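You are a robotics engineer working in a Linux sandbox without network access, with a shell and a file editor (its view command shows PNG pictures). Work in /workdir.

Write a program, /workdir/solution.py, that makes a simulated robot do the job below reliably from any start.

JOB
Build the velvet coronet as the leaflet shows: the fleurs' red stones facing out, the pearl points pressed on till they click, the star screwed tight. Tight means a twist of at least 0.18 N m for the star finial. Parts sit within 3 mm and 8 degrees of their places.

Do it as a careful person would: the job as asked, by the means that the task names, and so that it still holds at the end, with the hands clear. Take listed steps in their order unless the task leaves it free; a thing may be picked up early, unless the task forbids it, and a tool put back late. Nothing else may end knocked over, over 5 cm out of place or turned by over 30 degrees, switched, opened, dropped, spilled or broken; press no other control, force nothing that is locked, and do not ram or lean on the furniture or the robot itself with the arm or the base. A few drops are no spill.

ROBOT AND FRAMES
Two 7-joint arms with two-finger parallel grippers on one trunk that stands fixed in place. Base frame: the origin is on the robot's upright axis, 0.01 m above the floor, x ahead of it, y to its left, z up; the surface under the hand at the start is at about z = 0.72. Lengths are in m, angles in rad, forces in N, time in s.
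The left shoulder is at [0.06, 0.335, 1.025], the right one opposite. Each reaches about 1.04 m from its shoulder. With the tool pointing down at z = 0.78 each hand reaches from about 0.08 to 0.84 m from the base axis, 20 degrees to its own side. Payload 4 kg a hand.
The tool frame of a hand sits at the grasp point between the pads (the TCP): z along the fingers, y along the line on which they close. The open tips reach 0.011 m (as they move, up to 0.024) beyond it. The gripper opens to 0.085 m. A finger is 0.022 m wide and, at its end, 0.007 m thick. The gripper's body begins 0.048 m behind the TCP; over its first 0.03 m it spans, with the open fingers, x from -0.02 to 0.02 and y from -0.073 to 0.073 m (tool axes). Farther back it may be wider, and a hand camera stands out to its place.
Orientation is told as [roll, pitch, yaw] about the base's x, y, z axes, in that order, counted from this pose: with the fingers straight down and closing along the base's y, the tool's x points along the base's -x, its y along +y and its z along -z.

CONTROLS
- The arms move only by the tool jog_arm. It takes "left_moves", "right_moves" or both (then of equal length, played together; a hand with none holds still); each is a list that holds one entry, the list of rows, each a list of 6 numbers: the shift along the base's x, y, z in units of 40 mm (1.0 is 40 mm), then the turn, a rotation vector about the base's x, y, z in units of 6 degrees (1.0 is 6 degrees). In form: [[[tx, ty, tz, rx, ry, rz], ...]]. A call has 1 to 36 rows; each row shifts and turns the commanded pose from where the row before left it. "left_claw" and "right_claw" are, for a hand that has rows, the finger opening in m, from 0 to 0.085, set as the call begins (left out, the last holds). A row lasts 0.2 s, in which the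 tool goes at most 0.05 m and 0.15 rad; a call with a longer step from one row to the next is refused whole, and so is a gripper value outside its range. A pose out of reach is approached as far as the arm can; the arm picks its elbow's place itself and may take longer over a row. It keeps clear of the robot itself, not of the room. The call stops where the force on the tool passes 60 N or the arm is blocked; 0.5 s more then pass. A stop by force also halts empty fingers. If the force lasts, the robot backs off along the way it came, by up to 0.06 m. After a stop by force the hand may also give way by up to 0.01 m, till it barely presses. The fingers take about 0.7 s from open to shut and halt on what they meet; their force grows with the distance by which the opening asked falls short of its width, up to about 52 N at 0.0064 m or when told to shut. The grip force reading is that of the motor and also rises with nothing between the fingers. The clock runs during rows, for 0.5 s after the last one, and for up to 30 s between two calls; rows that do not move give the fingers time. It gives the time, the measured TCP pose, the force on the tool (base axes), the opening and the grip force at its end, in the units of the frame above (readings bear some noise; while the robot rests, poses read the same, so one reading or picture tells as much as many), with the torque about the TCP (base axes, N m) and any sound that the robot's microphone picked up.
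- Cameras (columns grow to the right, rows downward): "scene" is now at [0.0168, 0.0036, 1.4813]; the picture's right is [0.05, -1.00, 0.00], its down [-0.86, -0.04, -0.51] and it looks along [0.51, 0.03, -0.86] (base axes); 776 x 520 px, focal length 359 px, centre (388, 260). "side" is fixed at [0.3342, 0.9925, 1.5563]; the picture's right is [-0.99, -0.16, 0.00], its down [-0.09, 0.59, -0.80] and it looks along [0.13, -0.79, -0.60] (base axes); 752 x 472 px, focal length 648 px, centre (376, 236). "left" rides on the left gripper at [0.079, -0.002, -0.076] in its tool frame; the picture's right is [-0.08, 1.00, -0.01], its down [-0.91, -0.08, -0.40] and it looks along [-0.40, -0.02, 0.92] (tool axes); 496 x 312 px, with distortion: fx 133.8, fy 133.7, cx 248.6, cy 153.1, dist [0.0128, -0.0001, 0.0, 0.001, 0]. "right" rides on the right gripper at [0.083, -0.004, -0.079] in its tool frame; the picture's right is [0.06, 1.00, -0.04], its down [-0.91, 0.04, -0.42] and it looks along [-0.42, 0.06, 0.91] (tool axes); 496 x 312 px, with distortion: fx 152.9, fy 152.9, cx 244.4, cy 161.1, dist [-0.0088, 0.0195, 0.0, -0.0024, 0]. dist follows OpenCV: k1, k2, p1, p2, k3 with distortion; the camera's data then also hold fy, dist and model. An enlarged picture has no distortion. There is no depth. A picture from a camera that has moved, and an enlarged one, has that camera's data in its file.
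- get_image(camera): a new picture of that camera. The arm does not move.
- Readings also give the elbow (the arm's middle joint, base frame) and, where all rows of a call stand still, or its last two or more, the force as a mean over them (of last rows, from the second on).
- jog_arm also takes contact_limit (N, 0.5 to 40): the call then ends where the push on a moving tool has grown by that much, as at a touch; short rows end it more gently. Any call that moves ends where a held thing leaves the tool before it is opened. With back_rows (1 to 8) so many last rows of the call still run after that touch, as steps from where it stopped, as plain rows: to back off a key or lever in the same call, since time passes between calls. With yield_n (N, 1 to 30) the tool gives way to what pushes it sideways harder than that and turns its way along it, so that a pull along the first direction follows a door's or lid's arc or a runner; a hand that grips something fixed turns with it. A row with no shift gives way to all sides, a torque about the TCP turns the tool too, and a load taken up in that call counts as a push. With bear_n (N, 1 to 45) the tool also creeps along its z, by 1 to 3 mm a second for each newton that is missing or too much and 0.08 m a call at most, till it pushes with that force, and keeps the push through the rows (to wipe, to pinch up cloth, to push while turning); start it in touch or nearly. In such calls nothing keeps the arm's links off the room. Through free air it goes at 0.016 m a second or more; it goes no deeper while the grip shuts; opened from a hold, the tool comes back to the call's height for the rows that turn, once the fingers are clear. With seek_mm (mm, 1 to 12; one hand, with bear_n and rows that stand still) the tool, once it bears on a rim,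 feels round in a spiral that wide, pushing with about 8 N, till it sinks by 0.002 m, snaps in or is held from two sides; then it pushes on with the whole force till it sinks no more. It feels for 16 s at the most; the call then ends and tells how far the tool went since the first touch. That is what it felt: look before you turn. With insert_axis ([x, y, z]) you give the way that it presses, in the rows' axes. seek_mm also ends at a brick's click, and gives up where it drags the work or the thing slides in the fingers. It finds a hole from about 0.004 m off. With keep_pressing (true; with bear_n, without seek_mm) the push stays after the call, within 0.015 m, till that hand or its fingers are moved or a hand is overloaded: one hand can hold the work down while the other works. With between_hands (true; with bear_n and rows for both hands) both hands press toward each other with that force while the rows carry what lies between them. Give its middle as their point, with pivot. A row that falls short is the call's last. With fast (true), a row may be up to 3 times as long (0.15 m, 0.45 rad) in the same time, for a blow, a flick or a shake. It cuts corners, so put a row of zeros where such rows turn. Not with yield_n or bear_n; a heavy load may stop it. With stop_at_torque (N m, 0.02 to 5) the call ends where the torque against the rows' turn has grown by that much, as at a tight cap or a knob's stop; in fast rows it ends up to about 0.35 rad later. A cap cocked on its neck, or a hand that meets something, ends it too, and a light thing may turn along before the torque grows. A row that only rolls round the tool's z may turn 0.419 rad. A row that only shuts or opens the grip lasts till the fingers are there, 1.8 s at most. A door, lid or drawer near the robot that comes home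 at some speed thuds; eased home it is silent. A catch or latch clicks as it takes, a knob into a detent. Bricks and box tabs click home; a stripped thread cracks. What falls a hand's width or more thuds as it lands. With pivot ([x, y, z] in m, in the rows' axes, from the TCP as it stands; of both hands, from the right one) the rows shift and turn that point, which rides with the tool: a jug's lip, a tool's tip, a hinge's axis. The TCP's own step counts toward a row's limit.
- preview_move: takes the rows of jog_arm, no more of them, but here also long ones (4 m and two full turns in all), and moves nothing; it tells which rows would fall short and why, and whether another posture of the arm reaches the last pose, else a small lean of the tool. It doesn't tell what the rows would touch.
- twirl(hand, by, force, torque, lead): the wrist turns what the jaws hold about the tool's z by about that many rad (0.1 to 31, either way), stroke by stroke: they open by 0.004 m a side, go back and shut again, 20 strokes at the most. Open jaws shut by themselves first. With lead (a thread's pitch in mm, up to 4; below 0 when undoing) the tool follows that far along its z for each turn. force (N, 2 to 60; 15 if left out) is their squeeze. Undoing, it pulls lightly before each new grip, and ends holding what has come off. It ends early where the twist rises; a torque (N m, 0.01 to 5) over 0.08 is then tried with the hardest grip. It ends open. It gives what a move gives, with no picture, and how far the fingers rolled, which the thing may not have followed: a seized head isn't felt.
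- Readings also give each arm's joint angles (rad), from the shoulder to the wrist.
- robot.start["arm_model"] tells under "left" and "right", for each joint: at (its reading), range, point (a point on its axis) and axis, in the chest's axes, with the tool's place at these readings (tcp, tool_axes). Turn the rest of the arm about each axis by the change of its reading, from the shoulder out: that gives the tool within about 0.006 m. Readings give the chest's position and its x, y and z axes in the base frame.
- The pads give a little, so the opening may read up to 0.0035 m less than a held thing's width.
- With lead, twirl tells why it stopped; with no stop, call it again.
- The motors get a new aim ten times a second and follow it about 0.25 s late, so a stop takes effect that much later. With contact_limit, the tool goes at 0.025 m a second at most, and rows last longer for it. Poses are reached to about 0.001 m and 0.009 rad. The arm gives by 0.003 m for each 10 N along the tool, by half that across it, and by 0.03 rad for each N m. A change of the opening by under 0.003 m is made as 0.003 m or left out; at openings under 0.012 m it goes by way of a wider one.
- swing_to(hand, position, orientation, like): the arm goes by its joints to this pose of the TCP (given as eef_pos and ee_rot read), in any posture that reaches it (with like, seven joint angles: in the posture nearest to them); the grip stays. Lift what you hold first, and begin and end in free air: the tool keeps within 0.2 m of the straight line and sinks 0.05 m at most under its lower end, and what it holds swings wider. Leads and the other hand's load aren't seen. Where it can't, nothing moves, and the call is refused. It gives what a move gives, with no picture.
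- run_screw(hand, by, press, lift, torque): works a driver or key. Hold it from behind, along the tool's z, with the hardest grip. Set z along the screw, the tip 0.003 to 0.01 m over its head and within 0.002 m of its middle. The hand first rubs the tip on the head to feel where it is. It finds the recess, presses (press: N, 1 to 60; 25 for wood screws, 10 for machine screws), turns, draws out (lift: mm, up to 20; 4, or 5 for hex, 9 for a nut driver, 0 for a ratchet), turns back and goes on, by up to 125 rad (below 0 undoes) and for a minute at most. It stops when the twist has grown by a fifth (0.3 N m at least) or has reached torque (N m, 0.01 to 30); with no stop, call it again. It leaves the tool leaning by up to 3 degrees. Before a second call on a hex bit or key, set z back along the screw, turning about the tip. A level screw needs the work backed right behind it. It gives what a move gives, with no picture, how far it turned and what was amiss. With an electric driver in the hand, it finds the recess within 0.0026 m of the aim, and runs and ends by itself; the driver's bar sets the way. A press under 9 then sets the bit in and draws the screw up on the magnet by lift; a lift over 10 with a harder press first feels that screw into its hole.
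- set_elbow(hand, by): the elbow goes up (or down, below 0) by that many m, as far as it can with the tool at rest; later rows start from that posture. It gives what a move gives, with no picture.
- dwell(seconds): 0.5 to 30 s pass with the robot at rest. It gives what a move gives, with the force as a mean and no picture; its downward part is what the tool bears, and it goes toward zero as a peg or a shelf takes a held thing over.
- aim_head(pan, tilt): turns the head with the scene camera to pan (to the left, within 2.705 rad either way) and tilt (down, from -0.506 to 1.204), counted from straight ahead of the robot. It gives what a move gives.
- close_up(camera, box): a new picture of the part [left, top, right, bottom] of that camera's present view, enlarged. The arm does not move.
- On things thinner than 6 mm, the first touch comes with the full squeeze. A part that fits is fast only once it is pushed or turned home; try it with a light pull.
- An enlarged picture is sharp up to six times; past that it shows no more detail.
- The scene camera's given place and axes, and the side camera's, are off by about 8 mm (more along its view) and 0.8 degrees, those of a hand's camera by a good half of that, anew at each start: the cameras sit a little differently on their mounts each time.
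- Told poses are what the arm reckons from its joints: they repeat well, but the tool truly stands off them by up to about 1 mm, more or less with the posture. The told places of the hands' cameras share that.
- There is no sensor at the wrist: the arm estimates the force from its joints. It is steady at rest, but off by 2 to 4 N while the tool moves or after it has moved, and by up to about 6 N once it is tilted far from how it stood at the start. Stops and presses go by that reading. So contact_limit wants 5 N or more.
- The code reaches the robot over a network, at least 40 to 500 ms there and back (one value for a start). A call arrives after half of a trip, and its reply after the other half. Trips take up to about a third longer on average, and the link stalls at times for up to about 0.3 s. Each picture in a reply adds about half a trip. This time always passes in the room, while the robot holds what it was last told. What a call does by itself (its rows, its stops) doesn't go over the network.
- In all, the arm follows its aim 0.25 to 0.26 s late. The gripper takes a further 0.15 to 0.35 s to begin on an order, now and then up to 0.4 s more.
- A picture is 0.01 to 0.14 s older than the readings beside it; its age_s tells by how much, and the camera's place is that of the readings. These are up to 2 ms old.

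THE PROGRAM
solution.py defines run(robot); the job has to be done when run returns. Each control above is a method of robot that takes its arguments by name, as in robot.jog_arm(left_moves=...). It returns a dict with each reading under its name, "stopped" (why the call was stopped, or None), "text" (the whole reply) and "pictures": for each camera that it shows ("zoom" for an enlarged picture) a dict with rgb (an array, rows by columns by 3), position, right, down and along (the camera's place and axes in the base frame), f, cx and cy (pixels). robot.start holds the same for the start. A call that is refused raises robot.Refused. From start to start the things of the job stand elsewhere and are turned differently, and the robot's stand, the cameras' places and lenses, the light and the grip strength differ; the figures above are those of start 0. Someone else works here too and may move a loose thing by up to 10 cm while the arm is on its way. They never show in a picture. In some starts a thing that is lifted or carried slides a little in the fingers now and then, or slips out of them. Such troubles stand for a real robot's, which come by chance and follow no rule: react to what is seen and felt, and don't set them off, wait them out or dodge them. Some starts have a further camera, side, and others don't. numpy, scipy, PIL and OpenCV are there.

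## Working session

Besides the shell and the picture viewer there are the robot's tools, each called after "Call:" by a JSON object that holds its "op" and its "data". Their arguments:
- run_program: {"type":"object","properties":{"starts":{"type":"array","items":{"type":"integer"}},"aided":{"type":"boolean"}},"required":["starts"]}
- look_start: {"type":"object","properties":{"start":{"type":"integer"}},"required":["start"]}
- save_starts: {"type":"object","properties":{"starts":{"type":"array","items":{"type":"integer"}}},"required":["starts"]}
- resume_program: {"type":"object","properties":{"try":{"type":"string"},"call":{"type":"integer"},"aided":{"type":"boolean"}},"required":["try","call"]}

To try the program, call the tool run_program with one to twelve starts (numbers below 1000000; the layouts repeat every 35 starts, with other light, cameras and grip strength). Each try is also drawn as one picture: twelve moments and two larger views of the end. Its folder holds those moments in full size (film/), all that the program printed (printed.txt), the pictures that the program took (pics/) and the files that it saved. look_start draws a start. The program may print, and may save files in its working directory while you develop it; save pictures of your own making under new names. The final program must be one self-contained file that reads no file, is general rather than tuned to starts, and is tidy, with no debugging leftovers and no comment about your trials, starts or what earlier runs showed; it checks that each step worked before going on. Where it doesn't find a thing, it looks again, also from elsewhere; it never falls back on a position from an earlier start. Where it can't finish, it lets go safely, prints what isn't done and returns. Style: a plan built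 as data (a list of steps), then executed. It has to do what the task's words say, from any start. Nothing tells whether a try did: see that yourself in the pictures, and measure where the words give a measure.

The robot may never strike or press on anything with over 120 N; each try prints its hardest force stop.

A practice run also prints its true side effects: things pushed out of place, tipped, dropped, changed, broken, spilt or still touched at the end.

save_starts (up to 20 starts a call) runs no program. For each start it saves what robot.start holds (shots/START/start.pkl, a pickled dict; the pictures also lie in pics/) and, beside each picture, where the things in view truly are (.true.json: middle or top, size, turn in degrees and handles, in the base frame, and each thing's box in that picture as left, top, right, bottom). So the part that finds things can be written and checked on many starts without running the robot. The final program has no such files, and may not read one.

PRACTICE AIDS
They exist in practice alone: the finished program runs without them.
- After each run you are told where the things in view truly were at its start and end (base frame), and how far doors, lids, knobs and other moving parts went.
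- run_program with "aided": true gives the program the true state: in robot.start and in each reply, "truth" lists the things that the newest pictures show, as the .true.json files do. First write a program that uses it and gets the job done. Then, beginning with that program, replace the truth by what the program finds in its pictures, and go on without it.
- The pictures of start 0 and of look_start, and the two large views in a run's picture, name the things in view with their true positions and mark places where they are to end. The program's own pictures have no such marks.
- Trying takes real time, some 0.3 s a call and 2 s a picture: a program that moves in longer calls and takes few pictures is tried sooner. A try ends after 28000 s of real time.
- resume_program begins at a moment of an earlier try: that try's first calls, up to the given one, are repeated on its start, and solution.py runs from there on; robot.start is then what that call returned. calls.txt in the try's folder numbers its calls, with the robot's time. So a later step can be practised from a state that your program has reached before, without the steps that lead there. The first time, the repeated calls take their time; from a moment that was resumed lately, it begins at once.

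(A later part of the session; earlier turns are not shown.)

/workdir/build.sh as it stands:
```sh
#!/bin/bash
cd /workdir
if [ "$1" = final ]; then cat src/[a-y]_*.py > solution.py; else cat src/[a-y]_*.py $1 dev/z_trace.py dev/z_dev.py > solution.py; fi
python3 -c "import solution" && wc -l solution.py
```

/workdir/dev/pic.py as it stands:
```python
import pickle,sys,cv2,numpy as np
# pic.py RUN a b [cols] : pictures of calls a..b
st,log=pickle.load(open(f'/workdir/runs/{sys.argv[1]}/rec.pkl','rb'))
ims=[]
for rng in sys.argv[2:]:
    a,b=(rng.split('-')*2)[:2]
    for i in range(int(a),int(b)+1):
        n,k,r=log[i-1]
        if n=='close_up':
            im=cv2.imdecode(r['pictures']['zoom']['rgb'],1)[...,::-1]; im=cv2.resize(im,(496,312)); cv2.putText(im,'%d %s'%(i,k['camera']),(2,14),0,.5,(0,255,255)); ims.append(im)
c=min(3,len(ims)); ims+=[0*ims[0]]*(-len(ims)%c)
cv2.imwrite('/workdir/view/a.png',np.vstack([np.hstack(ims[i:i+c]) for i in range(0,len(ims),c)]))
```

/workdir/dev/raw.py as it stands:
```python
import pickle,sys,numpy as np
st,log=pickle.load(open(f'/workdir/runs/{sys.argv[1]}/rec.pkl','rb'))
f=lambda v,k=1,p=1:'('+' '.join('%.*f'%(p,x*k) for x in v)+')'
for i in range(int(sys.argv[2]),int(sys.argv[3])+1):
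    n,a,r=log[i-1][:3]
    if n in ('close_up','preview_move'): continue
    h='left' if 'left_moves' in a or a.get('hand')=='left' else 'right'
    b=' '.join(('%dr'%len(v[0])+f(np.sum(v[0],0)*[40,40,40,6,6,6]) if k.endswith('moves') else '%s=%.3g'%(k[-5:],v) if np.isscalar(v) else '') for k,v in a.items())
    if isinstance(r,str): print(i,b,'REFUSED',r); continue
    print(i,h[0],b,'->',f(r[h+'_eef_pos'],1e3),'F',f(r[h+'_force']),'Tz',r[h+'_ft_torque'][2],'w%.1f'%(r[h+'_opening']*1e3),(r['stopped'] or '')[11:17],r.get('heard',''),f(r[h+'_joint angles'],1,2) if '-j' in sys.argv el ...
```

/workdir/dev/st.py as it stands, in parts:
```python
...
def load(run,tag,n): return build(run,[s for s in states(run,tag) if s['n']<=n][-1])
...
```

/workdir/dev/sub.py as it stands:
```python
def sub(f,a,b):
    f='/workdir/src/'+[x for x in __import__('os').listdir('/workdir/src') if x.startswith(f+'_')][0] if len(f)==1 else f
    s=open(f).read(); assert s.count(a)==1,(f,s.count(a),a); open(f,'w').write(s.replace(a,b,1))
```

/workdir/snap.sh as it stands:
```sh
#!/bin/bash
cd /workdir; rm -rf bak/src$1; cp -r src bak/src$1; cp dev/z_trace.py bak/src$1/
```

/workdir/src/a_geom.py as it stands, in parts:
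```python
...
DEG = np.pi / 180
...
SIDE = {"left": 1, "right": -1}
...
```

```bash
cd /workdir/dev && cat > e31.py <<'EOF'
from sub import sub
sub('g', "yaw = SIDE[arm.hand] * np.pi / 2", "yaw = SIDE[arm.hand] * 120 * DEG")
EOF
python3 e31.py; cd ..; grep -n "PARKING_JOINTS" src/*.py; python3 - <<'EOF'
import pickle,numpy as np
np.set_printoptions(precision=2,suppress=True)
for r in ('027_start35','027_start45','027_start82'):
    st,log=pickle.load(open(f'runs/{r}/rec.pkl','rb'))
    print(r,[np.array(log[1][2][h+'_joint angles']) for h in ('left','right')],[np.array(log[1][2][h+'_elbow']) for h in ('left','right')])
    r=log[-1][2]; print('  end',[(np.array(r[h+'_eef_pos']),np.array(r[h+'_joint angles'])) for h in ('left','right')])
EOF
```

```text
src/g_motion.py:5:PARKING_JOINTS = [-0.8, 0.3, -0.8, 1.6, 0.2, 1.5, 1.2]
src/g_motion.py:19:    arm.rig.call("swing_to", hand=arm.hand, position=spot.tolist(), orientation=[0, 0, yaw], like=PARKING_JOINTS)
027_start35 [array([-1.15,  0.13, -0.98,  1.67,  0.1 ,  1.4 ,  1.73]), array([-0.58,  0.74, -1.16,  1.44,  0.68,  1.4 ,  2.55])] [array([0.07, 0.38, 1.44]), array([ 0.29, -0.49,  1.34])]
  end [(array([ 0.42, -0.17,  0.8 ]), array([ 1.01,  0.95, -0.22,  1.29,  0.7 ,  0.97,  1.45])), (array([ 0.38, -0.42,  1.08]), array([ 0.02,  0.05,  0.31,  1.7 , -0.01,  1.4 ,  0.29]))]
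027_start45 [array([-1.13,  0.13, -0.95,  1.67,  0.1 ,  1.4 ,  1.74]), array([ 0.01,  0.6 , -0.69,  1.33,  0.38,  1.34,  2.45])] [array([0.07, 0.38, 1.44]), array([ 0.29, -0.33,  1.37])]
  end [(array([0.38, 0.56, 1.08]), array([ 0.1 ,  0.25,  0.94,  1.55, -0.2 ,  1.44, -1.24])), (array([ 0.38, -0.42,  1.08]), array([-1.33,  0.2 , -1.24,  1.67,  0.19,  1.41,  0.59]))]
027_start82 [array([-1.13,  0.12, -0.96,  1.68,  0.1 ,  1.39,  1.73]), array([-0.33,  0.51, -0.89,  1.52,  0.4 ,  1.3 ,  2.54])] [array([0.07, 0.38, 1.44]), array([ 0.25, -0.4 ,  1.39])]
  end [(array([0.38, 0.46, 1.08]), array([-0.47,  0.08, -0.1 ,  1.66,  0.01,  1.39,  0.89])), (array([ 0.38, -0.42,  1.08]), array([-0.04,  0.05,  0.25,  1.7 , -0.01,  1.4 , -0.23]))]
```

```bash
cd /workdir && ./build.sh && ./snap.sh 028
```

```text
2466 solution.py
```

Call:
{"op": "run_program", "data": {"starts": [35,43,77,78,79,80,81,83,84,85,86,87], "aided": true}}

```text
start 35: the program ran to its end; ended at 1368 s after 742 calls; force stops 0; side effects: none; picture: runs/028_start35/film.png
truly, at the start (base frame, m): coronet band middle [0.476, 0.056, 0.803], turned -101.0 degrees; velvet dome middle [0.447, 0.278, 0.765], turned -101.0 degrees; silver arch middle [0.554, 0.257, 0.77], turned -101.0 degrees; gold arch middle [0.614, 0.245, 0.773], turned -101.0 degrees; gold fleur middle [0.348, -0.066, 0.759], turned 82.0 degrees; gold fleur middle [0.415, -0.08, 0.759], turned 79.0 degrees; gold fleur middle [0.481, -0.093, 0.759], turned 79.0 degrees; gold fleur middle [0.548, -0.106, 0.759], turned 79.0 degrees; gold collar middle [0.295, -0.234, 0.73], turned 134.0 degrees; blue orb middle [0.425, -0.205, 0.742], turned -101.0 degrees; pearl point middle [0.347, -0.111, 0.735],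 turned 94.0 degrees; pearl point middle [0.403, -0.137, 0.745], turned -101.0 degrees; pearl point middle [0.421, -0.256, 0.732], turned -103.0 degrees; pearl point middle [0.537, -0.163, 0.745], turned -101.0 degrees; star finial middle [0.469, -0.326, 0.726], turned -119.0 degrees; coronet board middle [0.476, 0.056, 0.732], turned -101.0 degrees
truly, at the end (base frame, m): coronet band middle [0.476, 0.057, 0.803], turned -101.0 degrees; velvet dome middle [0.476, 0.057, 0.784], turned -134.0 degrees; silver arch middle [0.476, 0.057, 0.789], turned -100.0 degrees; gold arch middle [0.476, 0.057, 0.792], turned -10.0 degrees; gold fleur middle [0.489, 0.128, 0.784], turned 80.0 degrees; gold fleur middle [0.405, 0.07, 0.784], turned 170.0 degrees; gold fleur middle [0.547, 0.044, 0.784], turned -11.0 degrees; gold fleur middle [0.462, -0.014, 0.784], turned -100.0 degrees; gold collar middle [0.475, 0.058, 0.837], turned -119.0 degrees; blue orb middle [0.475, 0.057, 0.855], turned -47.0 degrees; pearl point middle [0.436, 0.115, 0.787], turned -11.0 degrees; pearl point middle [0.534, 0.097, 0.787], turned 145.0 degrees; pearl point middle [0.417, 0.017, 0.787], turned 34.0 degrees; pearl point middle [0.516, -0.001, 0.787], turned 150.0 degrees; star finial middle [0.476, 0.057, 0.887], turned 77.0 degrees
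truly, parts that move: teal mailer left inner wall turns from 90 (shut) to 0 (open) degrees: -0 at the start, -0 to -0 on the way, -0 at the end; teal mailer left front ear turns from 90 (shut) to 0 (open) degrees: -0 at the start, -0 to -0 on the way, -0 at the end; teal mailer left outer wall turns from 90 (shut) to 0 (open) degrees: -0 at the start, -0 to -0 on the way, -0 at the end
The coronet is built.
real 2321 wait 1947 cpu 179 calls 742 pics 175

start 43: the program ran to its end; ended at 1343 s after 794 calls; force stops 0; side effects: none; picture: runs/028_start43/film.png
truly, at the start (base frame, m): coronet band middle [0.479, 0.057, 0.808], turned -76.0 degrees; velvet dome middle [0.353, 0.253, 0.769], turned -76.0 degrees; silver arch middle [0.463, 0.281, 0.774], turned -76.0 degrees; gold arch middle [0.525, 0.297, 0.777], turned -76.0 degrees; gold fleur middle [0.406, -0.102, 0.762], turned 90.0 degrees; gold fleur middle [0.481, -0.098, 0.763], turned 104.0 degrees; gold fleur middle [0.55, -0.08, 0.763], turned 104.0 degrees; gold fleur middle [0.618, -0.063, 0.763], turned 104.0 degrees; gold collar middle [0.439, -0.218, 0.736], turned -32.0 degrees; blue orb middle [0.547, -0.212, 0.745], turned -76.0 degrees; pearl point middle [0.506, -0.284, 0.729], turned 29.0 degrees; pearl point middle [0.54, -0.252, 0.738], turned 27.0 degrees; pearl point middle [0.454, -0.297, 0.729], turned 178.0 degrees; pearl point middle [0.709, -0.256, 0.729], turned 114.0 degrees; star finial middle [0.596, -0.266, 0.728], turned 165.0 degrees; coronet board middle [0.479, 0.057, 0.734], turned -76.0 degrees
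truly, at the end (base frame, m): coronet band middle [0.477, 0.056, 0.808], turned -73.0 degrees; velvet dome middle [0.478, 0.056, 0.789], turned 60.0 degrees; silver arch middle [0.477, 0.055, 0.794], turned 108.0 degrees; gold arch middle [0.478, 0.057, 0.797], turned -163.0 degrees; gold fleur middle [0.405, 0.033, 0.788], turned -165.0 degrees; gold fleur middle [0.549, 0.079, 0.788], turned 17.0 degrees; gold fleur middle [0.5, -0.015, 0.788], turned -73.0 degrees; gold fleur middle [0.455, 0.128, 0.788], turned 108.0 degrees; gold collar middle [0.478, 0.056, 0.844], turned 63.0 degrees; blue orb middle [0.477, 0.056, 0.862], turned -113.0 degrees; pearl point middle [0.511, 0.121, 0.791], turned 88.0 degrees; pearl point middle [0.543, 0.022, 0.791], turned -73.0 degrees; pearl point middle [0.412, 0.09, 0.791], turned -150.0 degrees; pearl point middle [0.443, -0.009, 0.791], turned -137.0 degrees; star finial middle [0.477, 0.056, 0.895], turned 66.0 degrees
The coronet is built.
real 2224 wait 1860 cpu 174 calls 794 pics 169

start 77: the program ran to its end; ended at 1121 s after 686 calls; force stops 0; side effects: none; picture: runs/028_start77/film.png
truly, at the start (base frame, m): coronet band middle [0.454, 0.066, 0.809], turned -76.0 degrees; velvet dome middle [0.331, 0.258, 0.772], turned -76.0 degrees; silver arch middle [0.438, 0.285, 0.776], turned -76.0 degrees; gold arch middle [0.499, 0.3, 0.779], turned -76.0 degrees; gold fleur middle [0.39, -0.102, 0.766], turned 104.0 degrees; gold fleur middle [0.457, -0.085, 0.766], turned 104.0 degrees; gold fleur middle [0.524, -0.068, 0.766], turned 104.0 degrees; gold fleur middle [0.591, -0.051, 0.766], turned 104.0 degrees; gold collar middle [0.441, -0.216, 0.739], turned -76.0 degrees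; blue orb middle [0.499, -0.299, 0.739], turned 139.0 degrees; pearl point middle [0.398, -0.218, 0.741], turned 162.0 degrees; pearl point middle [0.568, -0.296, 0.732], turned -113.0 degrees; pearl point middle [0.419, -0.287, 0.732], turned -118.0 degrees; pearl point middle [0.605, -0.108, 0.751], turned -76.0 degrees; star finial middle [0.599, -0.176, 0.753], turned -76.0 degrees; coronet leaflet middle [0.733, 0.164, 0.858], turned -72.0 degrees
truly, at the end (base frame, m): coronet band middle [0.454, 0.065, 0.809], turned -75.0 degrees; velvet dome middle [0.454, 0.066, 0.791], turned -100.0 degrees; silver arch middle [0.455, 0.065, 0.796], turned 105.0 degrees; gold arch middle [0.455, 0.066, 0.799], turned 15.0 degrees; gold fleur middle [0.525, 0.085, 0.79], turned 15.0 degrees; gold fleur middle [0.474, -0.005, 0.79], turned -74.0 degrees; gold fleur middle [0.435, 0.136, 0.79], turned 105.0 degrees; gold fleur middle [0.384, 0.046, 0.79], turned -165.0 degrees; gold collar middle [0.454, 0.065, 0.844], turned 51.0 degrees; blue orb middle [0.454, 0.066, 0.863], turned -15.0 degrees; pearl point middle [0.392, 0.101, 0.794], turned 179.0 degrees; pearl point middle [0.49, 0.128, 0.794], turned 75.0 degrees; pearl point middle [0.419, 0.003, 0.794], turned -75.0 degrees; pearl point middle [0.517, 0.03, 0.794], turned 147.0 degrees; star finial middle [0.454, 0.065, 0.895], turned -175.0 degrees
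The coronet is built.
real 1912 wait 1559 cpu 164 calls 686 pics 161

start 78: the program ran to its end; ended at 1005 s after 498 calls; force stops 1, the hardest at 61 N; side effects: coronet band is still touched; coronet fleur is still touched; coronet fleur does not stay where it was left; picture: runs/028_start78/film.png
truly, at the start (base frame, m): coronet band middle [0.479, 0.057, 0.808], turned -76.0 degrees; velvet dome middle [0.353, 0.253, 0.769], turned -76.0 degrees; silver arch middle [0.463, 0.281, 0.774], turned -76.0 degrees; gold arch middle [0.525, 0.297, 0.777], turned -76.0 degrees; gold fleur middle [0.406, -0.102, 0.762], turned 90.0 degrees; gold fleur middle [0.481, -0.098, 0.763], turned 104.0 degrees; gold fleur middle [0.55, -0.08, 0.763], turned 104.0 degrees; gold fleur middle [0.618, -0.063, 0.763], turned 104.0 degrees; gold collar middle [0.439, -0.218, 0.736], turned -32.0 degrees; blue orb middle [0.547, -0.212, 0.745], turned -76.0 degrees; pearl point middle [0.506, -0.284, 0.729], turned 29.0 degrees; pearl point middle [0.54, -0.252, 0.738], turned 27.0 degrees; pearl point middle [0.454, -0.297, 0.729], turned 178.0 degrees; pearl point middle [0.709, -0.256, 0.729], turned 113.0 degrees; star finial middle [0.594, -0.27, 0.728], turned 172.0 degrees; coronet board middle [0.479, 0.057, 0.734], turned -76.0 degrees
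truly, at the end (base frame, m): coronet band middle [0.433, -0.237, 0.818], turned -107.0 degrees; velvet dome middle [0.349, 0.267, 0.769], turned -77.0 degrees; silver arch middle [0.459, 0.296, 0.774], turned -76.0 degrees; gold arch middle [0.522, 0.31, 0.777], turned -77.0 degrees; gold fleur middle [0.506, -0.259, 0.797], turned -20.0 degrees; gold fleur middle [0.454, -0.168, 0.793], turned 69.0 degrees; gold fleur middle [0.454, -0.064, 0.744], turned -78.0 degrees; gold fleur middle [0.435, -0.056, 0.735], turned -47.0 degrees; gold collar middle [0.433, -0.233, 0.736], turned -19.0 degrees; blue orb middle [0.536, -0.198, 0.745], turned -76.0 degrees; pearl point middle [0.506, -0.284, 0.729], turned 29.0 degrees; pearl point middle [0.61, -0.079, 0.738], turned 61.0 degrees; pearl point middle [0.454, -0.297, 0.729], turned 178.0 degrees; pearl point middle [0.419, -0.181, 0.765], turned -26.0 degrees; star finial middle [0.594, -0.27, 0.728], turned 172.0 degrees; coronet board middle [0.472, 0.072, 0.734], turned -77.0 degrees
Stopped: the left hand has not reached its goal.
Not done: the pearl point at 135 degrees, the pearl point at 225 degrees, the pearl point at 315 degrees, the dome, the silver arch, the gold arch, the collar, the orb, the star.
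real 1671 wait 1194 cpu 255 calls 498 pics 157

start 79: the program ran to its end; ended at 1038 s after 598 calls; force stops 0; side effects: coronet pearl is still touched; picture: runs/028_start79/film.png
truly, at the start (base frame, m): coronet band middle [0.483, 0.073, 0.825], turned -95.0 degrees; velvet dome middle [0.427, 0.301, 0.786], turned -95.0 degrees; silver arch middle [0.54, 0.292, 0.791], turned -95.0 degrees; gold arch middle [0.604, 0.287, 0.794], turned -95.0 degrees; gold fleur middle [0.366, -0.043, 0.779], turned 99.0 degrees; gold fleur middle [0.436, -0.076, 0.78], turned 85.0 degrees; gold fleur middle [0.507, -0.081, 0.78], turned 85.0 degrees; gold fleur middle [0.578, -0.087, 0.78], turned 85.0 degrees; gold collar middle [0.373, -0.226, 0.753], turned 128.0 degrees; blue orb middle [0.448, -0.23, 0.762], turned 43.0 degrees; pearl point middle [0.357, -0.104, 0.755], turned 34.0 degrees; pearl point middle [0.336, -0.134, 0.755], turned 151.0 degrees; pearl point middle [0.382, -0.175, 0.755], turned -23.0 degrees; pearl point middle [0.586, -0.253, 0.755], turned -41.0 degrees; star finial middle [0.545, -0.212, 0.767], turned -95.0 degrees; coronet board middle [0.483, 0.073, 0.751], turned -95.0 degrees
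truly, at the end (base frame, m): coronet band middle [0.481, 0.067, 0.825], turned -92.0 degrees; velvet dome middle [0.427, 0.301, 0.786], turned -95.0 degrees; silver arch middle [0.54, 0.292, 0.791], turned -95.0 degrees; gold arch middle [0.604, 0.287, 0.794], turned -95.0 degrees; gold fleur middle [0.479, -0.009, 0.806], turned -92.0 degrees; gold fleur middle [0.485, 0.143, 0.806], turned 88.0 degrees; gold fleur middle [0.406, 0.07, 0.806], turned 178.0 degrees; gold fleur middle [0.557, 0.064, 0.806], turned -2.0 degrees; gold collar middle [0.373, -0.226, 0.753], turned 128.0 degrees; blue orb middle [0.503, -0.212, 0.762], turned 72.0 degrees; pearl point middle [0.36, -0.537, 1.116], turned -115.0 degrees; pearl point middle [0.536, 0.117, 0.809], turned 58.0 degrees; pearl point middle [0.532, 0.012, 0.809], turned 55.0 degrees; pearl point middle [0.431, 0.121, 0.809], turned 118.0 degrees; star finial middle [0.545, -0.212, 0.767], turned -95.0 degrees
Stopped: there is no room to grip the pearl point.
Not done: the pearl point at 315 degrees, the dome, the silver arch, the gold arch, the collar, the orb, the star.
real 1817 wait 1237 cpu 334 calls 598 pics 194

start 80: the program ran to its end; ended at 1645 s after 803 calls; force stops 0; side effects: none; picture: runs/028_start80/film.png
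truly, at the start (base frame, m): coronet band middle [0.453, 0.159, 0.805], turned -77.0 degrees; velvet dome middle [0.335, 0.35, 0.768], turned -77.0 degrees; silver arch middle [0.441, 0.375, 0.772], turned -77.0 degrees; gold arch middle [0.502, 0.39, 0.775], turned -77.0 degrees; gold fleur middle [0.377, 0.018, 0.76], turned 96.0 degrees; gold fleur middle [0.454, 0.009, 0.761], turned 103.0 degrees; gold fleur middle [0.52, 0.024, 0.761], turned 103.0 degrees; gold fleur middle [0.587, 0.04, 0.761], turned 103.0 degrees; gold collar middle [0.413, -0.197, 0.727], turned 163.0 degrees; blue orb middle [0.596, -0.151, 0.735], turned -128.0 degrees; pearl point middle [0.481, -0.181, 0.729], turned 29.0 degrees; pearl point middle [0.528, -0.171, 0.729], turned -129.0 degrees; pearl point middle [0.534, -0.033, 0.747], turned -77.0 degrees; pearl point middle [0.6, -0.017, 0.747], turned -77.0 degrees; star finial middle [0.671, -0.098, 0.73], turned -173.0 degrees; coronet leaflet middle [0.72, 0.221, 0.855], turned -76.0 degrees
truly, at the end (base frame, m): coronet band middle [0.454, 0.158, 0.805], turned -77.0 degrees; velvet dome middle [0.454, 0.159, 0.787], turned -25.0 degrees; silver arch middle [0.454, 0.159, 0.791], turned -77.0 degrees; gold arch middle [0.454, 0.158, 0.794], turned 13.0 degrees; gold fleur middle [0.438, 0.229, 0.786], turned 103.0 degrees; gold fleur middle [0.471, 0.088, 0.786], turned -77.0 degrees; gold fleur middle [0.525, 0.175, 0.786], turned 13.0 degrees; gold fleur middle [0.383, 0.141, 0.786], turned -166.0 degrees; gold collar middle [0.454, 0.158, 0.84], turned -136.0 degrees; blue orb middle [0.454, 0.158, 0.858], turned -98.0 degrees; pearl point middle [0.417, 0.097, 0.789], turned -165.0 degrees; pearl point middle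 [0.393, 0.195, 0.789], turned 2.0 degrees; pearl point middle [0.491, 0.219, 0.789], turned 132.0 degrees; pearl point middle [0.515, 0.121, 0.789], turned 66.0 degrees; star finial middle [0.454, 0.158, 0.89], turned -129.0 degrees
The coronet is built.
real 2958 wait 2589 cpu 175 calls 803 pics 175

start 81: the program ran to its end; ended at 2077 s after 1070 calls; force stops 0; side effects: none; picture: runs/028_start81/film.png
truly, at the start (base frame, m): coronet band middle [0.553, 0.009, 0.823], turned -97.0 degrees; velvet dome middle [0.507, 0.241, 0.784], turned -97.0 degrees; silver arch middle [0.621, 0.226, 0.788], turned -97.0 degrees; gold arch middle [0.723, 0.304, 0.787], turned 24.0 degrees; gold fleur middle [0.431, -0.143, 0.776], turned 94.0 degrees; gold fleur middle [0.498, -0.139, 0.777], turned 83.0 degrees; gold fleur middle [0.569, -0.148, 0.777], turned 83.0 degrees; gold fleur middle [0.641, -0.157, 0.777], turned 83.0 degrees; gold collar middle [0.493, -0.301, 0.75], turned 92.0 degrees; blue orb middle [0.518, -0.27, 0.759], turned -97.0 degrees; pearl point middle [0.387, -0.296, 0.752], turned -77.0 degrees; pearl point middle [0.433, -0.284, 0.752], turned 14.0 degrees; pearl point middle [0.408, -0.25, 0.752], turned 125.0 degrees; pearl point middle [0.633, -0.218, 0.762], turned -97.0 degrees; star finial middle [0.668, -0.317, 0.747], turned -44.0 degrees; coronet board middle [0.553, 0.009, 0.748], turned -97.0 degrees
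truly, at the end (base frame, m): coronet band middle [0.555, 0.008, 0.823], turned -97.0 degrees; velvet dome middle [0.556, 0.008, 0.804], turned 88.0 degrees; silver arch middle [0.556, 0.009, 0.809], turned 83.0 degrees; gold arch middle [0.555, 0.008, 0.812], turned -8.0 degrees; gold fleur middle [0.546, -0.067, 0.803], turned -98.0 degrees; gold fleur middle [0.631, -0.001, 0.803], turned -7.0 degrees; gold fleur middle [0.565, 0.084, 0.803], turned 82.0 degrees; gold fleur middle [0.48, 0.018, 0.803], turned 173.0 degrees; gold collar middle [0.556, 0.008, 0.859], turned 3.0 degrees; blue orb middle [0.556, 0.008, 0.878], turned 88.0 degrees; pearl point middle [0.51, 0.067, 0.806], turned -112.0 degrees; pearl point middle [0.496, -0.037, 0.806], turned -67.0 degrees; pearl point middle [0.615, 0.054, 0.806], turned 172.0 degrees; pearl point middle [0.601, -0.051, 0.806], turned -165.0 degrees; star finial middle [0.555, 0.008, 0.912], turned 32.0 degrees
The coronet is built.
real 3154 wait 2580 cpu 360 calls 1070 pics 313

start 83: the program ran to its end; ended at 1193 s after 685 calls; force stops 0; side effects: none; picture: runs/028_start83/film.png
truly, at the start (base frame, m): coronet band middle [0.623, 0.02, 0.822], turned -101.0 degrees; velvet dome middle [0.593, 0.242, 0.785], turned -101.0 degrees; silver arch middle [0.7, 0.222, 0.789], turned -101.0 degrees; gold arch middle [0.819, 0.269, 0.788], turned 177.0 degrees; gold fleur middle [0.5, -0.115, 0.778], turned 73.0 degrees; gold fleur middle [0.563, -0.115, 0.779], turned 79.0 degrees; gold fleur middle [0.629, -0.128, 0.779], turned 79.0 degrees; gold fleur middle [0.696, -0.141, 0.779], turned 79.0 degrees; gold collar middle [0.494, -0.226, 0.753], turned -101.0 degrees;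 blue orb middle [0.573, -0.272, 0.761], turned -52.0 degrees; pearl point middle [0.494, -0.148, 0.754], turned 138.0 degrees; pearl point middle [0.456, -0.206, 0.754], turned -83.0 degrees; pearl point middle [0.618, -0.185, 0.765], turned -101.0 degrees; pearl point middle [0.607, -0.339, 0.746], turned -8.0 degrees; star finial middle [0.72, -0.312, 0.745], turned -130.0 degrees; coronet board middle [0.623, 0.02, 0.751], turned -101.0 degrees
truly, at the end (base frame, m): coronet band middle [0.621, 0.018, 0.822], turned -104.0 degrees; velvet dome middle [0.622, 0.018, 0.803], turned 162.0 degrees; silver arch middle [0.622, 0.018, 0.808], turned -104.0 degrees; gold arch middle [0.622, 0.018, 0.811], turned 166.0 degrees; gold fleur middle [0.605, -0.052, 0.803], turned -103.0 degrees; gold fleur middle [0.552, 0.035, 0.803], turned 166.0 degrees; gold fleur middle [0.691, 0.001, 0.803], turned -14.0 degrees; gold fleur middle [0.638, 0.088, 0.803], turned 76.0 degrees; gold collar middle [0.621, 0.018, 0.856], turned -28.0 degrees; blue orb middle [0.622, 0.018, 0.874], turned 142.0 degrees; pearl point middle [0.682, 0.055, 0.806], turned 92.0 degrees; pearl point middle [0.561, -0.019, 0.806], turned -29.0 degrees; pearl point middle [0.658, -0.042, 0.806], turned -153.0 degrees; pearl point middle [0.585, 0.078, 0.806], turned 46.0 degrees; star finial middle [0.621, 0.018, 0.906], turned -130.0 degrees
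The coronet is built.
real 2107 wait 1715 cpu 187 calls 685 pics 167

start 84: the program ran to its end; ended at 1331 s after 751 calls; force stops 0; side effects: none; picture: runs/028_start84/film.png
truly, at the start (base frame, m): coronet band middle [0.466, 0.047, 0.821], turned -79.0 degrees; velvet dome middle [0.357, 0.242, 0.784], turned -79.0 degrees; silver arch middle [0.464, 0.262, 0.789], turned -79.0 degrees; gold arch middle [0.524, 0.274, 0.792], turned -79.0 degrees; gold fleur middle [0.394, -0.114, 0.778], turned 101.0 degrees; gold fleur middle [0.46, -0.101, 0.778], turned 101.0 degrees; gold fleur middle [0.527, -0.089, 0.778], turned 101.0 degrees; gold fleur middle [0.593, -0.076, 0.778], turned 101.0 degrees; gold collar middle [0.406, -0.315, 0.744], turned -96.0 degrees; blue orb middle [0.525, -0.292, 0.752], turned 11.0 degrees; pearl point middle [0.607, -0.261, 0.746], turned 23.0 degrees; pearl point middle [0.559, -0.242, 0.754], turned 116.0 degrees; pearl point middle [0.538, -0.146, 0.764], turned -79.0 degrees; pearl point middle [0.571, -0.288, 0.746], turned 53.0 degrees; star finial middle [0.673, -0.266, 0.745], turned 85.0 degrees; coronet board middle [0.466, 0.047, 0.751], turned -79.0 degrees
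truly, at the end (base frame, m): coronet band middle [0.464, 0.046, 0.821], turned -79.0 degrees; velvet dome middle [0.465, 0.046, 0.803], turned -80.0 degrees; silver arch middle [0.465, 0.046, 0.808], turned 101.0 degrees; gold arch middle [0.464, 0.045, 0.811], turned -169.0 degrees; gold fleur middle [0.535, 0.059, 0.803], turned 10.0 degrees; gold fleur middle [0.451, 0.116, 0.803], turned 101.0 degrees; gold fleur middle [0.394, 0.031, 0.803], turned -169.0 degrees; gold fleur middle [0.478, -0.025, 0.803], turned -77.0 degrees; gold collar middle [0.464, 0.046, 0.856], turned 30.0 degrees; blue orb middle [0.465, 0.046, 0.874], turned 175.0 degrees; pearl point middle [0.425, -0.013, 0.806], turned 22.0 degrees; pearl point middle [0.504, 0.104, 0.806], turned -18.0 degrees; pearl point middle [0.523, 0.006, 0.806], turned 155.0 degrees; pearl point middle [0.406, 0.085, 0.806], turned 10.0 degrees; star finial middle [0.464, 0.046, 0.905], turned -15.0 degrees
The coronet is built.
real 2222 wait 1847 cpu 180 calls 751 pics 176

start 85: the program ran to its end; ended at 1613 s after 913 calls; force stops 0; side effects: none; picture: runs/028_start85/film.png
truly, at the start (base frame, m): coronet band middle [0.572, -0.02, 0.813], turned -93.0 degrees; velvet dome middle [0.513, 0.196, 0.776], turned -93.0 degrees; silver arch middle [0.621, 0.19, 0.781], turned -93.0 degrees; gold arch middle [0.638, 0.283, 0.784], turned -3.0 degrees; gold fleur middle [0.461, -0.133, 0.769], turned 103.0 degrees; gold fleur middle [0.529, -0.162, 0.77], turned 87.0 degrees; gold fleur middle [0.597, -0.166, 0.77], turned 87.0 degrees; gold fleur middle [0.665, -0.17, 0.77], turned 87.0 degrees; gold collar middle [0.416, -0.294, 0.744], turned 159.0 degrees;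 blue orb middle [0.556, -0.285, 0.753], turned -93.0 degrees; pearl point middle [0.481, -0.361, 0.738], turned -107.0 degrees; pearl point middle [0.492, -0.331, 0.743], turned -65.0 degrees; pearl point middle [0.439, -0.218, 0.746], turned 35.0 degrees; pearl point middle [0.647, -0.348, 0.738], turned -126.0 degrees; star finial middle [0.618, -0.387, 0.737], turned 56.0 degrees; coronet board middle [0.572, -0.02, 0.743], turned -93.0 degrees
truly, at the end (base frame, m): coronet band middle [0.572, -0.018, 0.813], turned -94.0 degrees; velvet dome middle [0.571, -0.018, 0.795], turned -56.0 degrees; silver arch middle [0.571, -0.018, 0.8], turned -94.0 degrees; gold arch middle [0.572, -0.018, 0.803], turned -4.0 degrees; gold fleur middle [0.566, -0.09, 0.795], turned -93.0 degrees; gold fleur middle [0.5, -0.013, 0.795], turned 176.0 degrees; gold fleur middle [0.644, -0.023, 0.795], turned -3.0 degrees; gold fleur middle [0.576, 0.054, 0.795], turned 86.0 degrees; gold collar middle [0.572, -0.018, 0.848], turned -88.0 degrees; blue orb middle [0.572, -0.018, 0.866], turned 129.0 degrees; pearl point middle [0.625, 0.028, 0.798], turned 148.0 degrees; pearl point middle [0.618, -0.071, 0.798], turned 39.0 degrees; pearl point middle [0.518, -0.065, 0.798], turned 107.0 degrees; pearl point middle [0.525, 0.035, 0.798], turned -22.0 degrees; star finial middle [0.572, -0.018, 0.897], turned -175.0 degrees
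The coronet is built.
real 2784 wait 2330 cpu 236 calls 913 pics 195

start 86: the program ran to its end; ended at 1388 s after 786 calls; force stops 0; side effects: none; picture: runs/028_start86/film.png
truly, at the start (base frame, m): coronet band middle [0.461, 0.037, 0.818], turned -96.0 degrees; velvet dome middle [0.411, 0.264, 0.78], turned -96.0 degrees; silver arch middle [0.523, 0.252, 0.785], turned -96.0 degrees; gold arch middle [0.587, 0.246, 0.788], turned -96.0 degrees; gold fleur middle [0.351, -0.082, 0.773], turned 84.0 degrees; gold fleur middle [0.41, -0.109, 0.774], turned 84.0 degrees; gold fleur middle [0.48, -0.117, 0.774], turned 84.0 degrees; gold fleur middle [0.55, -0.124, 0.774], turned 84.0 degrees; gold collar middle [0.348, -0.23, 0.747], turned -96.0 degrees; blue orb middle [0.431, -0.239, 0.755], turned -96.0 degrees; pearl point middle [0.299, -0.239, 0.748], turned 173.0 degrees; pearl point middle [0.343, -0.32, 0.74], turned -50.0 degrees; pearl point middle [0.473, -0.177, 0.759], turned -96.0 degrees; pearl point middle [0.561, -0.306, 0.745], turned -62.0 degrees; star finial middle [0.423, -0.307, 0.739], turned 61.0 degrees; coronet board middle [0.461, 0.037, 0.745], turned -96.0 degrees
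truly, at the end (base frame, m): coronet band middle [0.462, 0.04, 0.818], turned -94.0 degrees; velvet dome middle [0.463, 0.04, 0.799], turned -104.0 degrees; silver arch middle [0.462, 0.04, 0.805], turned -94.0 degrees; gold arch middle [0.462, 0.04, 0.807], turned -3.0 degrees; gold fleur middle [0.458, -0.035, 0.799], turned -94.0 degrees; gold fleur middle [0.467, 0.115, 0.799], turned 86.0 degrees; gold fleur middle [0.537, 0.035, 0.799], turned -4.0 degrees; gold fleur middle [0.388, 0.045, 0.799], turned 177.0 degrees; gold collar middle [0.462, 0.04, 0.854], turned -109.0 degrees; blue orb middle [0.462, 0.04, 0.873], turned 70.0 degrees; pearl point middle [0.518, 0.089, 0.802], turned 41.0 degrees; pearl point middle [0.414, 0.096, 0.802], turned -71.0 degrees; pearl point middle [0.511, -0.015, 0.802], turned 142.0 degrees; pearl point middle [0.407, -0.008, 0.802], turned 116.0 degrees; star finial middle [0.462, 0.04, 0.906], turned -50.0 degrees
The coronet is built.
real 2196 wait 1837 cpu 176 calls 786 pics 186

start 87: the program ran to its end; ended at 1389 s after 876 calls; force stops 0; side effects: none; picture: runs/028_start87/film.png
truly, at the start (base frame, m): coronet band middle [0.574, 0.057, 0.816], turned -100.0 degrees; velvet dome middle [0.523, 0.385, 0.778], turned -158.0 degrees; silver arch middle [0.652, 0.266, 0.783], turned -100.0 degrees; gold arch middle [0.715, 0.255, 0.786], turned -100.0 degrees; gold fleur middle [0.439, -0.091, 0.771], turned 79.0 degrees; gold fleur middle [0.513, -0.084, 0.772], turned 80.0 degrees; gold fleur middle [0.582, -0.097, 0.772], turned 80.0 degrees; gold fleur middle [0.651, -0.109, 0.772], turned 80.0 degrees; gold collar middle [0.439, -0.151, 0.745], turned -129.0 degrees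; blue orb middle [0.588, -0.289, 0.745], turned -164.0 degrees; pearl point middle [0.547, -0.256, 0.747], turned 2.0 degrees; pearl point middle [0.404, -0.286, 0.738], turned 87.0 degrees; pearl point middle [0.571, -0.156, 0.757], turned -100.0 degrees; pearl point middle [0.64, -0.168, 0.757], turned -100.0 degrees; star finial middle [0.67, -0.307, 0.737], turned 71.0 degrees; coronet board middle [0.574, 0.057, 0.743], turned -100.0 degrees
truly, at the end (base frame, m): coronet band middle [0.573, 0.058, 0.816], turned -104.0 degrees; velvet dome middle [0.573, 0.058, 0.798], turned 138.0 degrees; silver arch middle [0.573, 0.057, 0.803], turned 77.0 degrees; gold arch middle [0.573, 0.058, 0.805], turned -14.0 degrees; gold fleur middle [0.555, -0.015, 0.797], turned -104.0 degrees; gold fleur middle [0.645, 0.04, 0.797], turned -13.0 degrees; gold fleur middle [0.591, 0.131, 0.797], turned 76.0 degrees; gold fleur middle [0.5, 0.076, 0.797], turned 167.0 degrees; gold collar middle [0.573, 0.058, 0.852], turned -53.0 degrees; blue orb middle [0.573, 0.058, 0.871], turned 27.0 degrees; pearl point middle [0.535, 0.121, 0.8], turned -23.0 degrees; pearl point middle [0.51, 0.02, 0.8], turned -165.0 degrees; pearl point middle [0.636, 0.096, 0.8], turned -150.0 degrees; pearl point middle [0.611, -0.005, 0.8], turned -67.0 degrees; star finial middle [0.573, 0.058, 0.903], turned 103.0 degrees
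truly, parts that move: teal mailer right inner wall turns from 90 (shut) to 0 (open) degrees: -0 at the start, -0 to -0 on the way, -0 at the end
The coronet is built.
real 2659 wait 2347 cpu 141 calls 876 pics 160
```

```bash
cd /workdir
sed -n '/STEP the pearl point at 45/,$p' runs/028_start78/trace.txt | cut -c1-170 | grep -v "! jog_arm touch" | head -42; echo ------; sed -n '/STEP the pearl point at 315/,$p' runs/028_start79/trace.txt | cut -c1-150 | grep -v "! jog_arm touch" | head -3; grep -n "TROUBLE" runs/028_start79/trace.txt | head -5
```

```text
[256] STEP the pearl point at 45 degrees clock 468.90
[264]  inspect pearl point (314.0 -16.6 7.2) 0.68 e(-0.1 0.3 -0.9) t88/88
[264]  inspect pearl point (338.7 -77.4 -1.8) 0.55 e(-19.1 -6.5 -0.9) t87/88
[264]  inspect orb (276.6 -0.6 14.2) 0.39 e(-0.7 0.6 -0.9) t1/0
[267]  confirm (0.1 -0.0 -0.2 0.1 -0.1 0.2) 0.75 low 0.25 e(0.0 0.3 -1.0) t88/88
[267]  close_in right shift tilt0 w35 open49 cost 10.5
[269]  gripped 34.50 (-0.2 -0.2 0.2 -0.3 0.1 -0.2)
[270]  laying right shift tilt1 w35 open39 cost 6.2 (250.0 -50.0 7.7)
[282]  inspect pearl point (249.6 -50.9 7.4) 0.56 e(-0.1 0.5 -0.6) t88/88
[285]  confirm (-0.0 0.1 -0.3 -0.2 -0.0 -0.1) 0.60 low 0.27 e(-0.1 0.6 -0.9) t88/88
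[285]  close_in right pass tilt2 w12 open26 cost 4.0
[287]  gripped 12.30 (-0.7 0.4 -0.2 0.2 0.1 -0.0)
[288]  hand_over (220.0 -70.0 90.0)
[294]  confirm (1.3 -1.1 0.6 -1.7 2.3 -1.6) 0.59 low 72.69 e(0.2 -1.0 -0.8) t37/36
[294]  close_in left fit tilt37 w14 open28 cost 0.7
[296]  gripped 14.00 (-0.2 1.8 0.5 -0.4 0.0 -0.1)
[308] TROUBLE the pearl point cannot be made out in the fingers
[308] STEP the pearl point at 45 degrees clock 593.50
[318] TROUBLE the pearl point cannot be made out in the fingers
[318] STEP the pearl point at 45 degrees clock 611.60
[318]  laying left shift tilt0 w14 open28 cost 1.0 (190.0 -70.0 18.4)
[332]  inspect pearl point  0.00 LOST
[332] TROUBLE the pearl point is not where it seemed to be
[332] STEP the pearl point at 45 degrees clock 646.60
[340] survey pe:338,-110 pe:69,-33 pe:339,-77 pe:361,148 do:-222,-74 si:-222,40 go:-222,104 co:257,-106 or:277,-1 st:346,31
[346]  inspect pearl point  0.00 LOST
[346] TROUBLE the pearl point is not where it seemed to be
[360] survey pe:338,-110 pe:20,79 pe:339,-77 pe:361,148 do:-222,-74 si:-222,40 go:-222,104 co:257,-106 or:277,-1 st:346,31
[367]  inspect pearl point  0.00 LOST
[367] TROUBLE the pearl point is not where it seemed to be
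[367] survey pe:338,-110 pe:-71,-193 pe:339,-77 pe:361,148 do:-222,-74 si:-222,40 go:-222,104 co:257,-106 or:277,-1 st:346,31
[373]  inspect pearl point  0.00 LOST
[373] TROUBLE the pearl point is not where it seemed to be
[387] survey pe:338,-110 pe:-41,70 pe:339,-77 pe:361,148 do:-222,-74 si:-222,40 go:-222,104 co:257,-106 or:277,-1 st:346,31
[395]  inspect pearl point (-45.6 60.6 27.8) 0.26 e(-24.0 -42.1 -151.2) t127/28
[403]  inspect pearl point (360.0 147.0 -2.1) 0.51 e(0.8 -0.3 -1.2) t86/88
[406]  confirm (-0.5 0.0 0.5 0.4 -1.1 -0.1) 0.49 low 0.41 e(0.3 -0.3 -0.6) t88/88
[406]  close_in right shift tilt20 w35 open49 cost 12.2
[408]  gripped 35.20 (0.2 -1.4 0.7 0.1 0.2 -0.0)
[409]  laying right shift tilt20 w35 open49 cost 6.2 (250.0 -50.0 7.7)
[421]  inspect pearl point (249.5 -49.2 7.2) 0.55 e(0.5 0.9 -0.8) t86/88
[424]  confirm (0.2 -0.1 -0.5 -0.3 -0.3 -0.4) 0.53 low -0.37 e(0.7 0.9 -1.3) t87/88
------
[371] STEP the pearl point at 315 degrees clock 599.90
[379]  inspect pearl point (186.5 -112.3 8.1) 0.60 e(-0.7 0.2 0.2) t87/88
[382]  confirm (0.1 -0.3 -0.6 0.7 -1.0 -0.5) 0.74 low 0.63 e(-0.6 -0.1 -0.3) t89/88
37:[153] TROUBLE the fleur at 180 degrees has not gone in
121:[399] TROUBLE the part has slipped out of the fingers
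125:[413] TROUBLE the pearl point is not where it seemed to be
129:[437] TROUBLE the pearl point is not where it seemed to be
133:[451] TROUBLE the pearl point is not where it seemed to be
```

```bash
cd /workdir && awk -F'[][]' '$2>=382 && $2<=400' runs/028_start79/trace.txt | cut -c1-150; python3 dev/raw.py 028_start79 391 402 | cut -c1-170; echo; python3 dev/raw.py 028_start78 294 302 | cut -c1-170;  python3 dev/raw.py 028_start78 318 326 | cut -c1-170; awk -F'[][]' '$2>=424' runs/028_start78/trace.txt | cut -c1-150 | head -24; python3 dev/pic.py 028_start78 293-294 305-306 315-316
```

```text
[382]  confirm (0.1 -0.3 -0.6 0.7 -1.0 -0.5) 0.74 low 0.63 e(-0.6 -0.1 -0.3) t89/88
[382]  close_in left pass tilt29 w12 open16 cost 11.1
[384]  gripped 12.30 (-0.9 -0.2 -0.5 -0.0 0.0 0.1)
[385]  hand_over (150.0 0.0 90.0)
[391]  confirm (0.0 -0.0 -0.7 0.1 -0.6 -0.4) 0.45 low 71.28 e(0.6 0.0 0.3) t35/35
[391]  close_in right fit tilt50 w14 open28 cost 2.6
[393]  gripped 14.10 (-0.2 -0.6 -0.2 -0.0 -0.1 0.2)
[399] TROUBLE the part has slipped out of the fingers
[399] STEP the pearl point at 315 degrees clock 661.60
392 r 9r(0.9 29.9 -26.5 0.1 -0.4 -0.2) limit=10 -> (471.2 -94.3 855.5) F (-0.5 -0.7 0.7) Tz -0.07 w27.9   
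393 r 3r(0.0 0.0 0.0 0.0 0.0 0.0) _claw=0 -> (471.1 -95.9 855.3) F (-0.6 0.1 0.2) Tz -0.1 w14.1   
394 l 3r(0.0 0.0 0.0 0.0 0.0 0.0) _claw=0.0283 -> (471.2 -57.4 845.9) F (0.5 0.6 -2.8) Tz -0.07 w27.9   
395 l 4r(0.0 17.7 35.9 0.0 0.0 0.0) -> (470.9 -39.6 881.8) F (1.9 0.7 -3.3) Tz -0.27 w28.4   
397 l 22r(-111.3 589.4 197.7 26.2 13.5 57.9) -> (359.1 549.4 1080.1) F (1.5 0.1 -1.1) Tz 0.0 w27.9   
399 r 36r(-44.1 103.8 30.0 -74.5 -117.2 195.7) -> (426.7 10.0 885.7) F (-0.8 -0.7 -0.2) Tz -0.14 w8.4   
401 r 19r(-66.8 -559.0 194.8 3.9 17.0 -79.7) -> (359.8 -549.8 1079.8) F (0.4 -1.1 0.7) Tz -0.1 w8.4   

295 l 9r(1.6 -21.9 -33.4 -1.8 2.3 -1.6) limit=10 -> (466.7 -154.6 841.5) F (0.3 1.4 1.2) Tz 0.05 w28.3   
296 l 3r(0.0 0.0 0.0 0.0 0.0 0.0) _claw=0 -> (466.5 -154.7 841.9) F (0.1 1.0 1.1) Tz 0.21 w14.0   
297 r 3r(0.0 0.0 0.0 0.0 0.0 0.0) _claw=0.0282 -> (464.0 -199.5 818.5) F (0.1 0.8 1.1) Tz 0.09 w28.3   
298 r 4r(0.0 -32.6 23.2 0.0 0.0 0.0) -> (464.5 -231.6 842.4) F (0.4 -0.5 1.3) Tz 0.28 w28.3   
300 r 13r(-104.8 -318.4 237.9 -54.6 -13.3 25.7) -> (359.0 -549.8 1080.3) F (0.1 0.1 2.2) Tz 0.05 w28.3   
302 l 31r(75.0 173.7 0.6 37.1 -3.2 148.9) -> (541.2 18.9 842.2) F (0.1 0.7 0.2) Tz 0.02 w11.2   
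320 r 15r(-117.8 -398.0 255.1 -22.9 6.0 -29.2) -> (359.1 -550.2 1079.2) F (0.9 1.2 1.4) Tz -0.09 w28.3   
322 l 13r(-85.1 -162.8 -45.8 -0.1 0.0 46.2) -> (459.9 -140.3 796.8) F (-0.4 0.7 0.8) Tz 0.11 w11.2   
323 l 8r(-0.5 -0.8 -21.5 0.0 -0.1 0.0) limit=10 -> (458.7 -141.6 774.9) F (0.6 0.2 0.4) Tz 0.09 w11.2   
324 l 1r(0.4 1.3 -0.1 -0.1 0.2 -0.1) -> (458.7 -140.5 775.1) F (0.7 0.3 0.3) Tz 0.03 w11.2   
325 l 3r(0.0 0.0 0.0 0.0 0.0 0.0) _claw=0.0281 -> (458.7 -140.6 775.2) F (0.6 0.4 0.2) Tz 0.03 w28.3   
326 l 4r(0.3 0.2 40.0 0.0 0.0 0.0) -> (459.2 -140.3 815.7) F (0.3 0.9 -0.9) Tz 0.09 w28.3   
[424]  confirm (0.2 -0.1 -0.5 -0.3 -0.3 -0.4) 0.53 low -0.37 e(0.7 0.9 -1.3) t87/88
[424]  close_in right pass tilt4 w12 open26 cost 4.2
[426]  gripped 12.30 (-0.8 0.3 0.8 0.0 0.0 0.2)
[427]  hand_over (220.0 -70.0 90.0)
[433]  confirm (1.9 -0.8 1.7 -1.3 -0.8 0.6) 0.79 low 74.24 e(1.3 -0.3 0.8) t36/37
[433]  close_in left fit tilt36 w14 open28 cost 0.7
[435]   ! jog_arm the held thing left the tool 
[435]  gripped 14.00 (0.5 -0.2 -0.5 0.2 0.0 -0.2)
[447]  aim (-0.4 -0.2 1.4 -0.4 0.3 0.0) band (0.2 -0.1 0.1) e(1.3 -0.4 0.5) t0/0 part e(1.0 0.3 -0.8) t1/1
[447]  insert left fit tilt1 w14 open28 cost 0.0
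[449]   ! jog_arm touch snap
[449]  inserted (0.2 0.2 -0.4 0.0 0.1 -0.1) F (0.2 1.5 -0.9)
[449]  bear (0.0 0.0 0.0 0.0 0.0 0.0) F (0.2 1.5 -0.9)
[454]  inplace True 0.69 (0.0 0.1 -0.1 -0.0 0.2 1.2) e(1.2 -0.1 0.2) t0/0
[454] STEP the pearl point at 135 degrees clock 904.80
[462]  inspect pearl point (-51.7 57.0 23.0) 0.41 e(-19.0 102.9 -38.1) t115/0
[465]  confirm (-3.3 1.5 4.0 7.9 11.2 9.1) 0.27 low 0.51 e(-22.3 104.4 -34.0) t128/0
[465]  close_in left pass tilt27 w12 open20 cost 16.5
[467]   ! jog_arm  pop
[467]  gripped 12.30 (-1.1 0.3 0.1 -0.7 0.3 -0.5)
[468]  hand_over (220.0 0.0 90.0)
[470] TROUBLE the left hand has not reached its goal
[470] STEP the pearl point at 135 degrees clock 957.70
[470]  hand_over (220.0 0.0 90.0)
```

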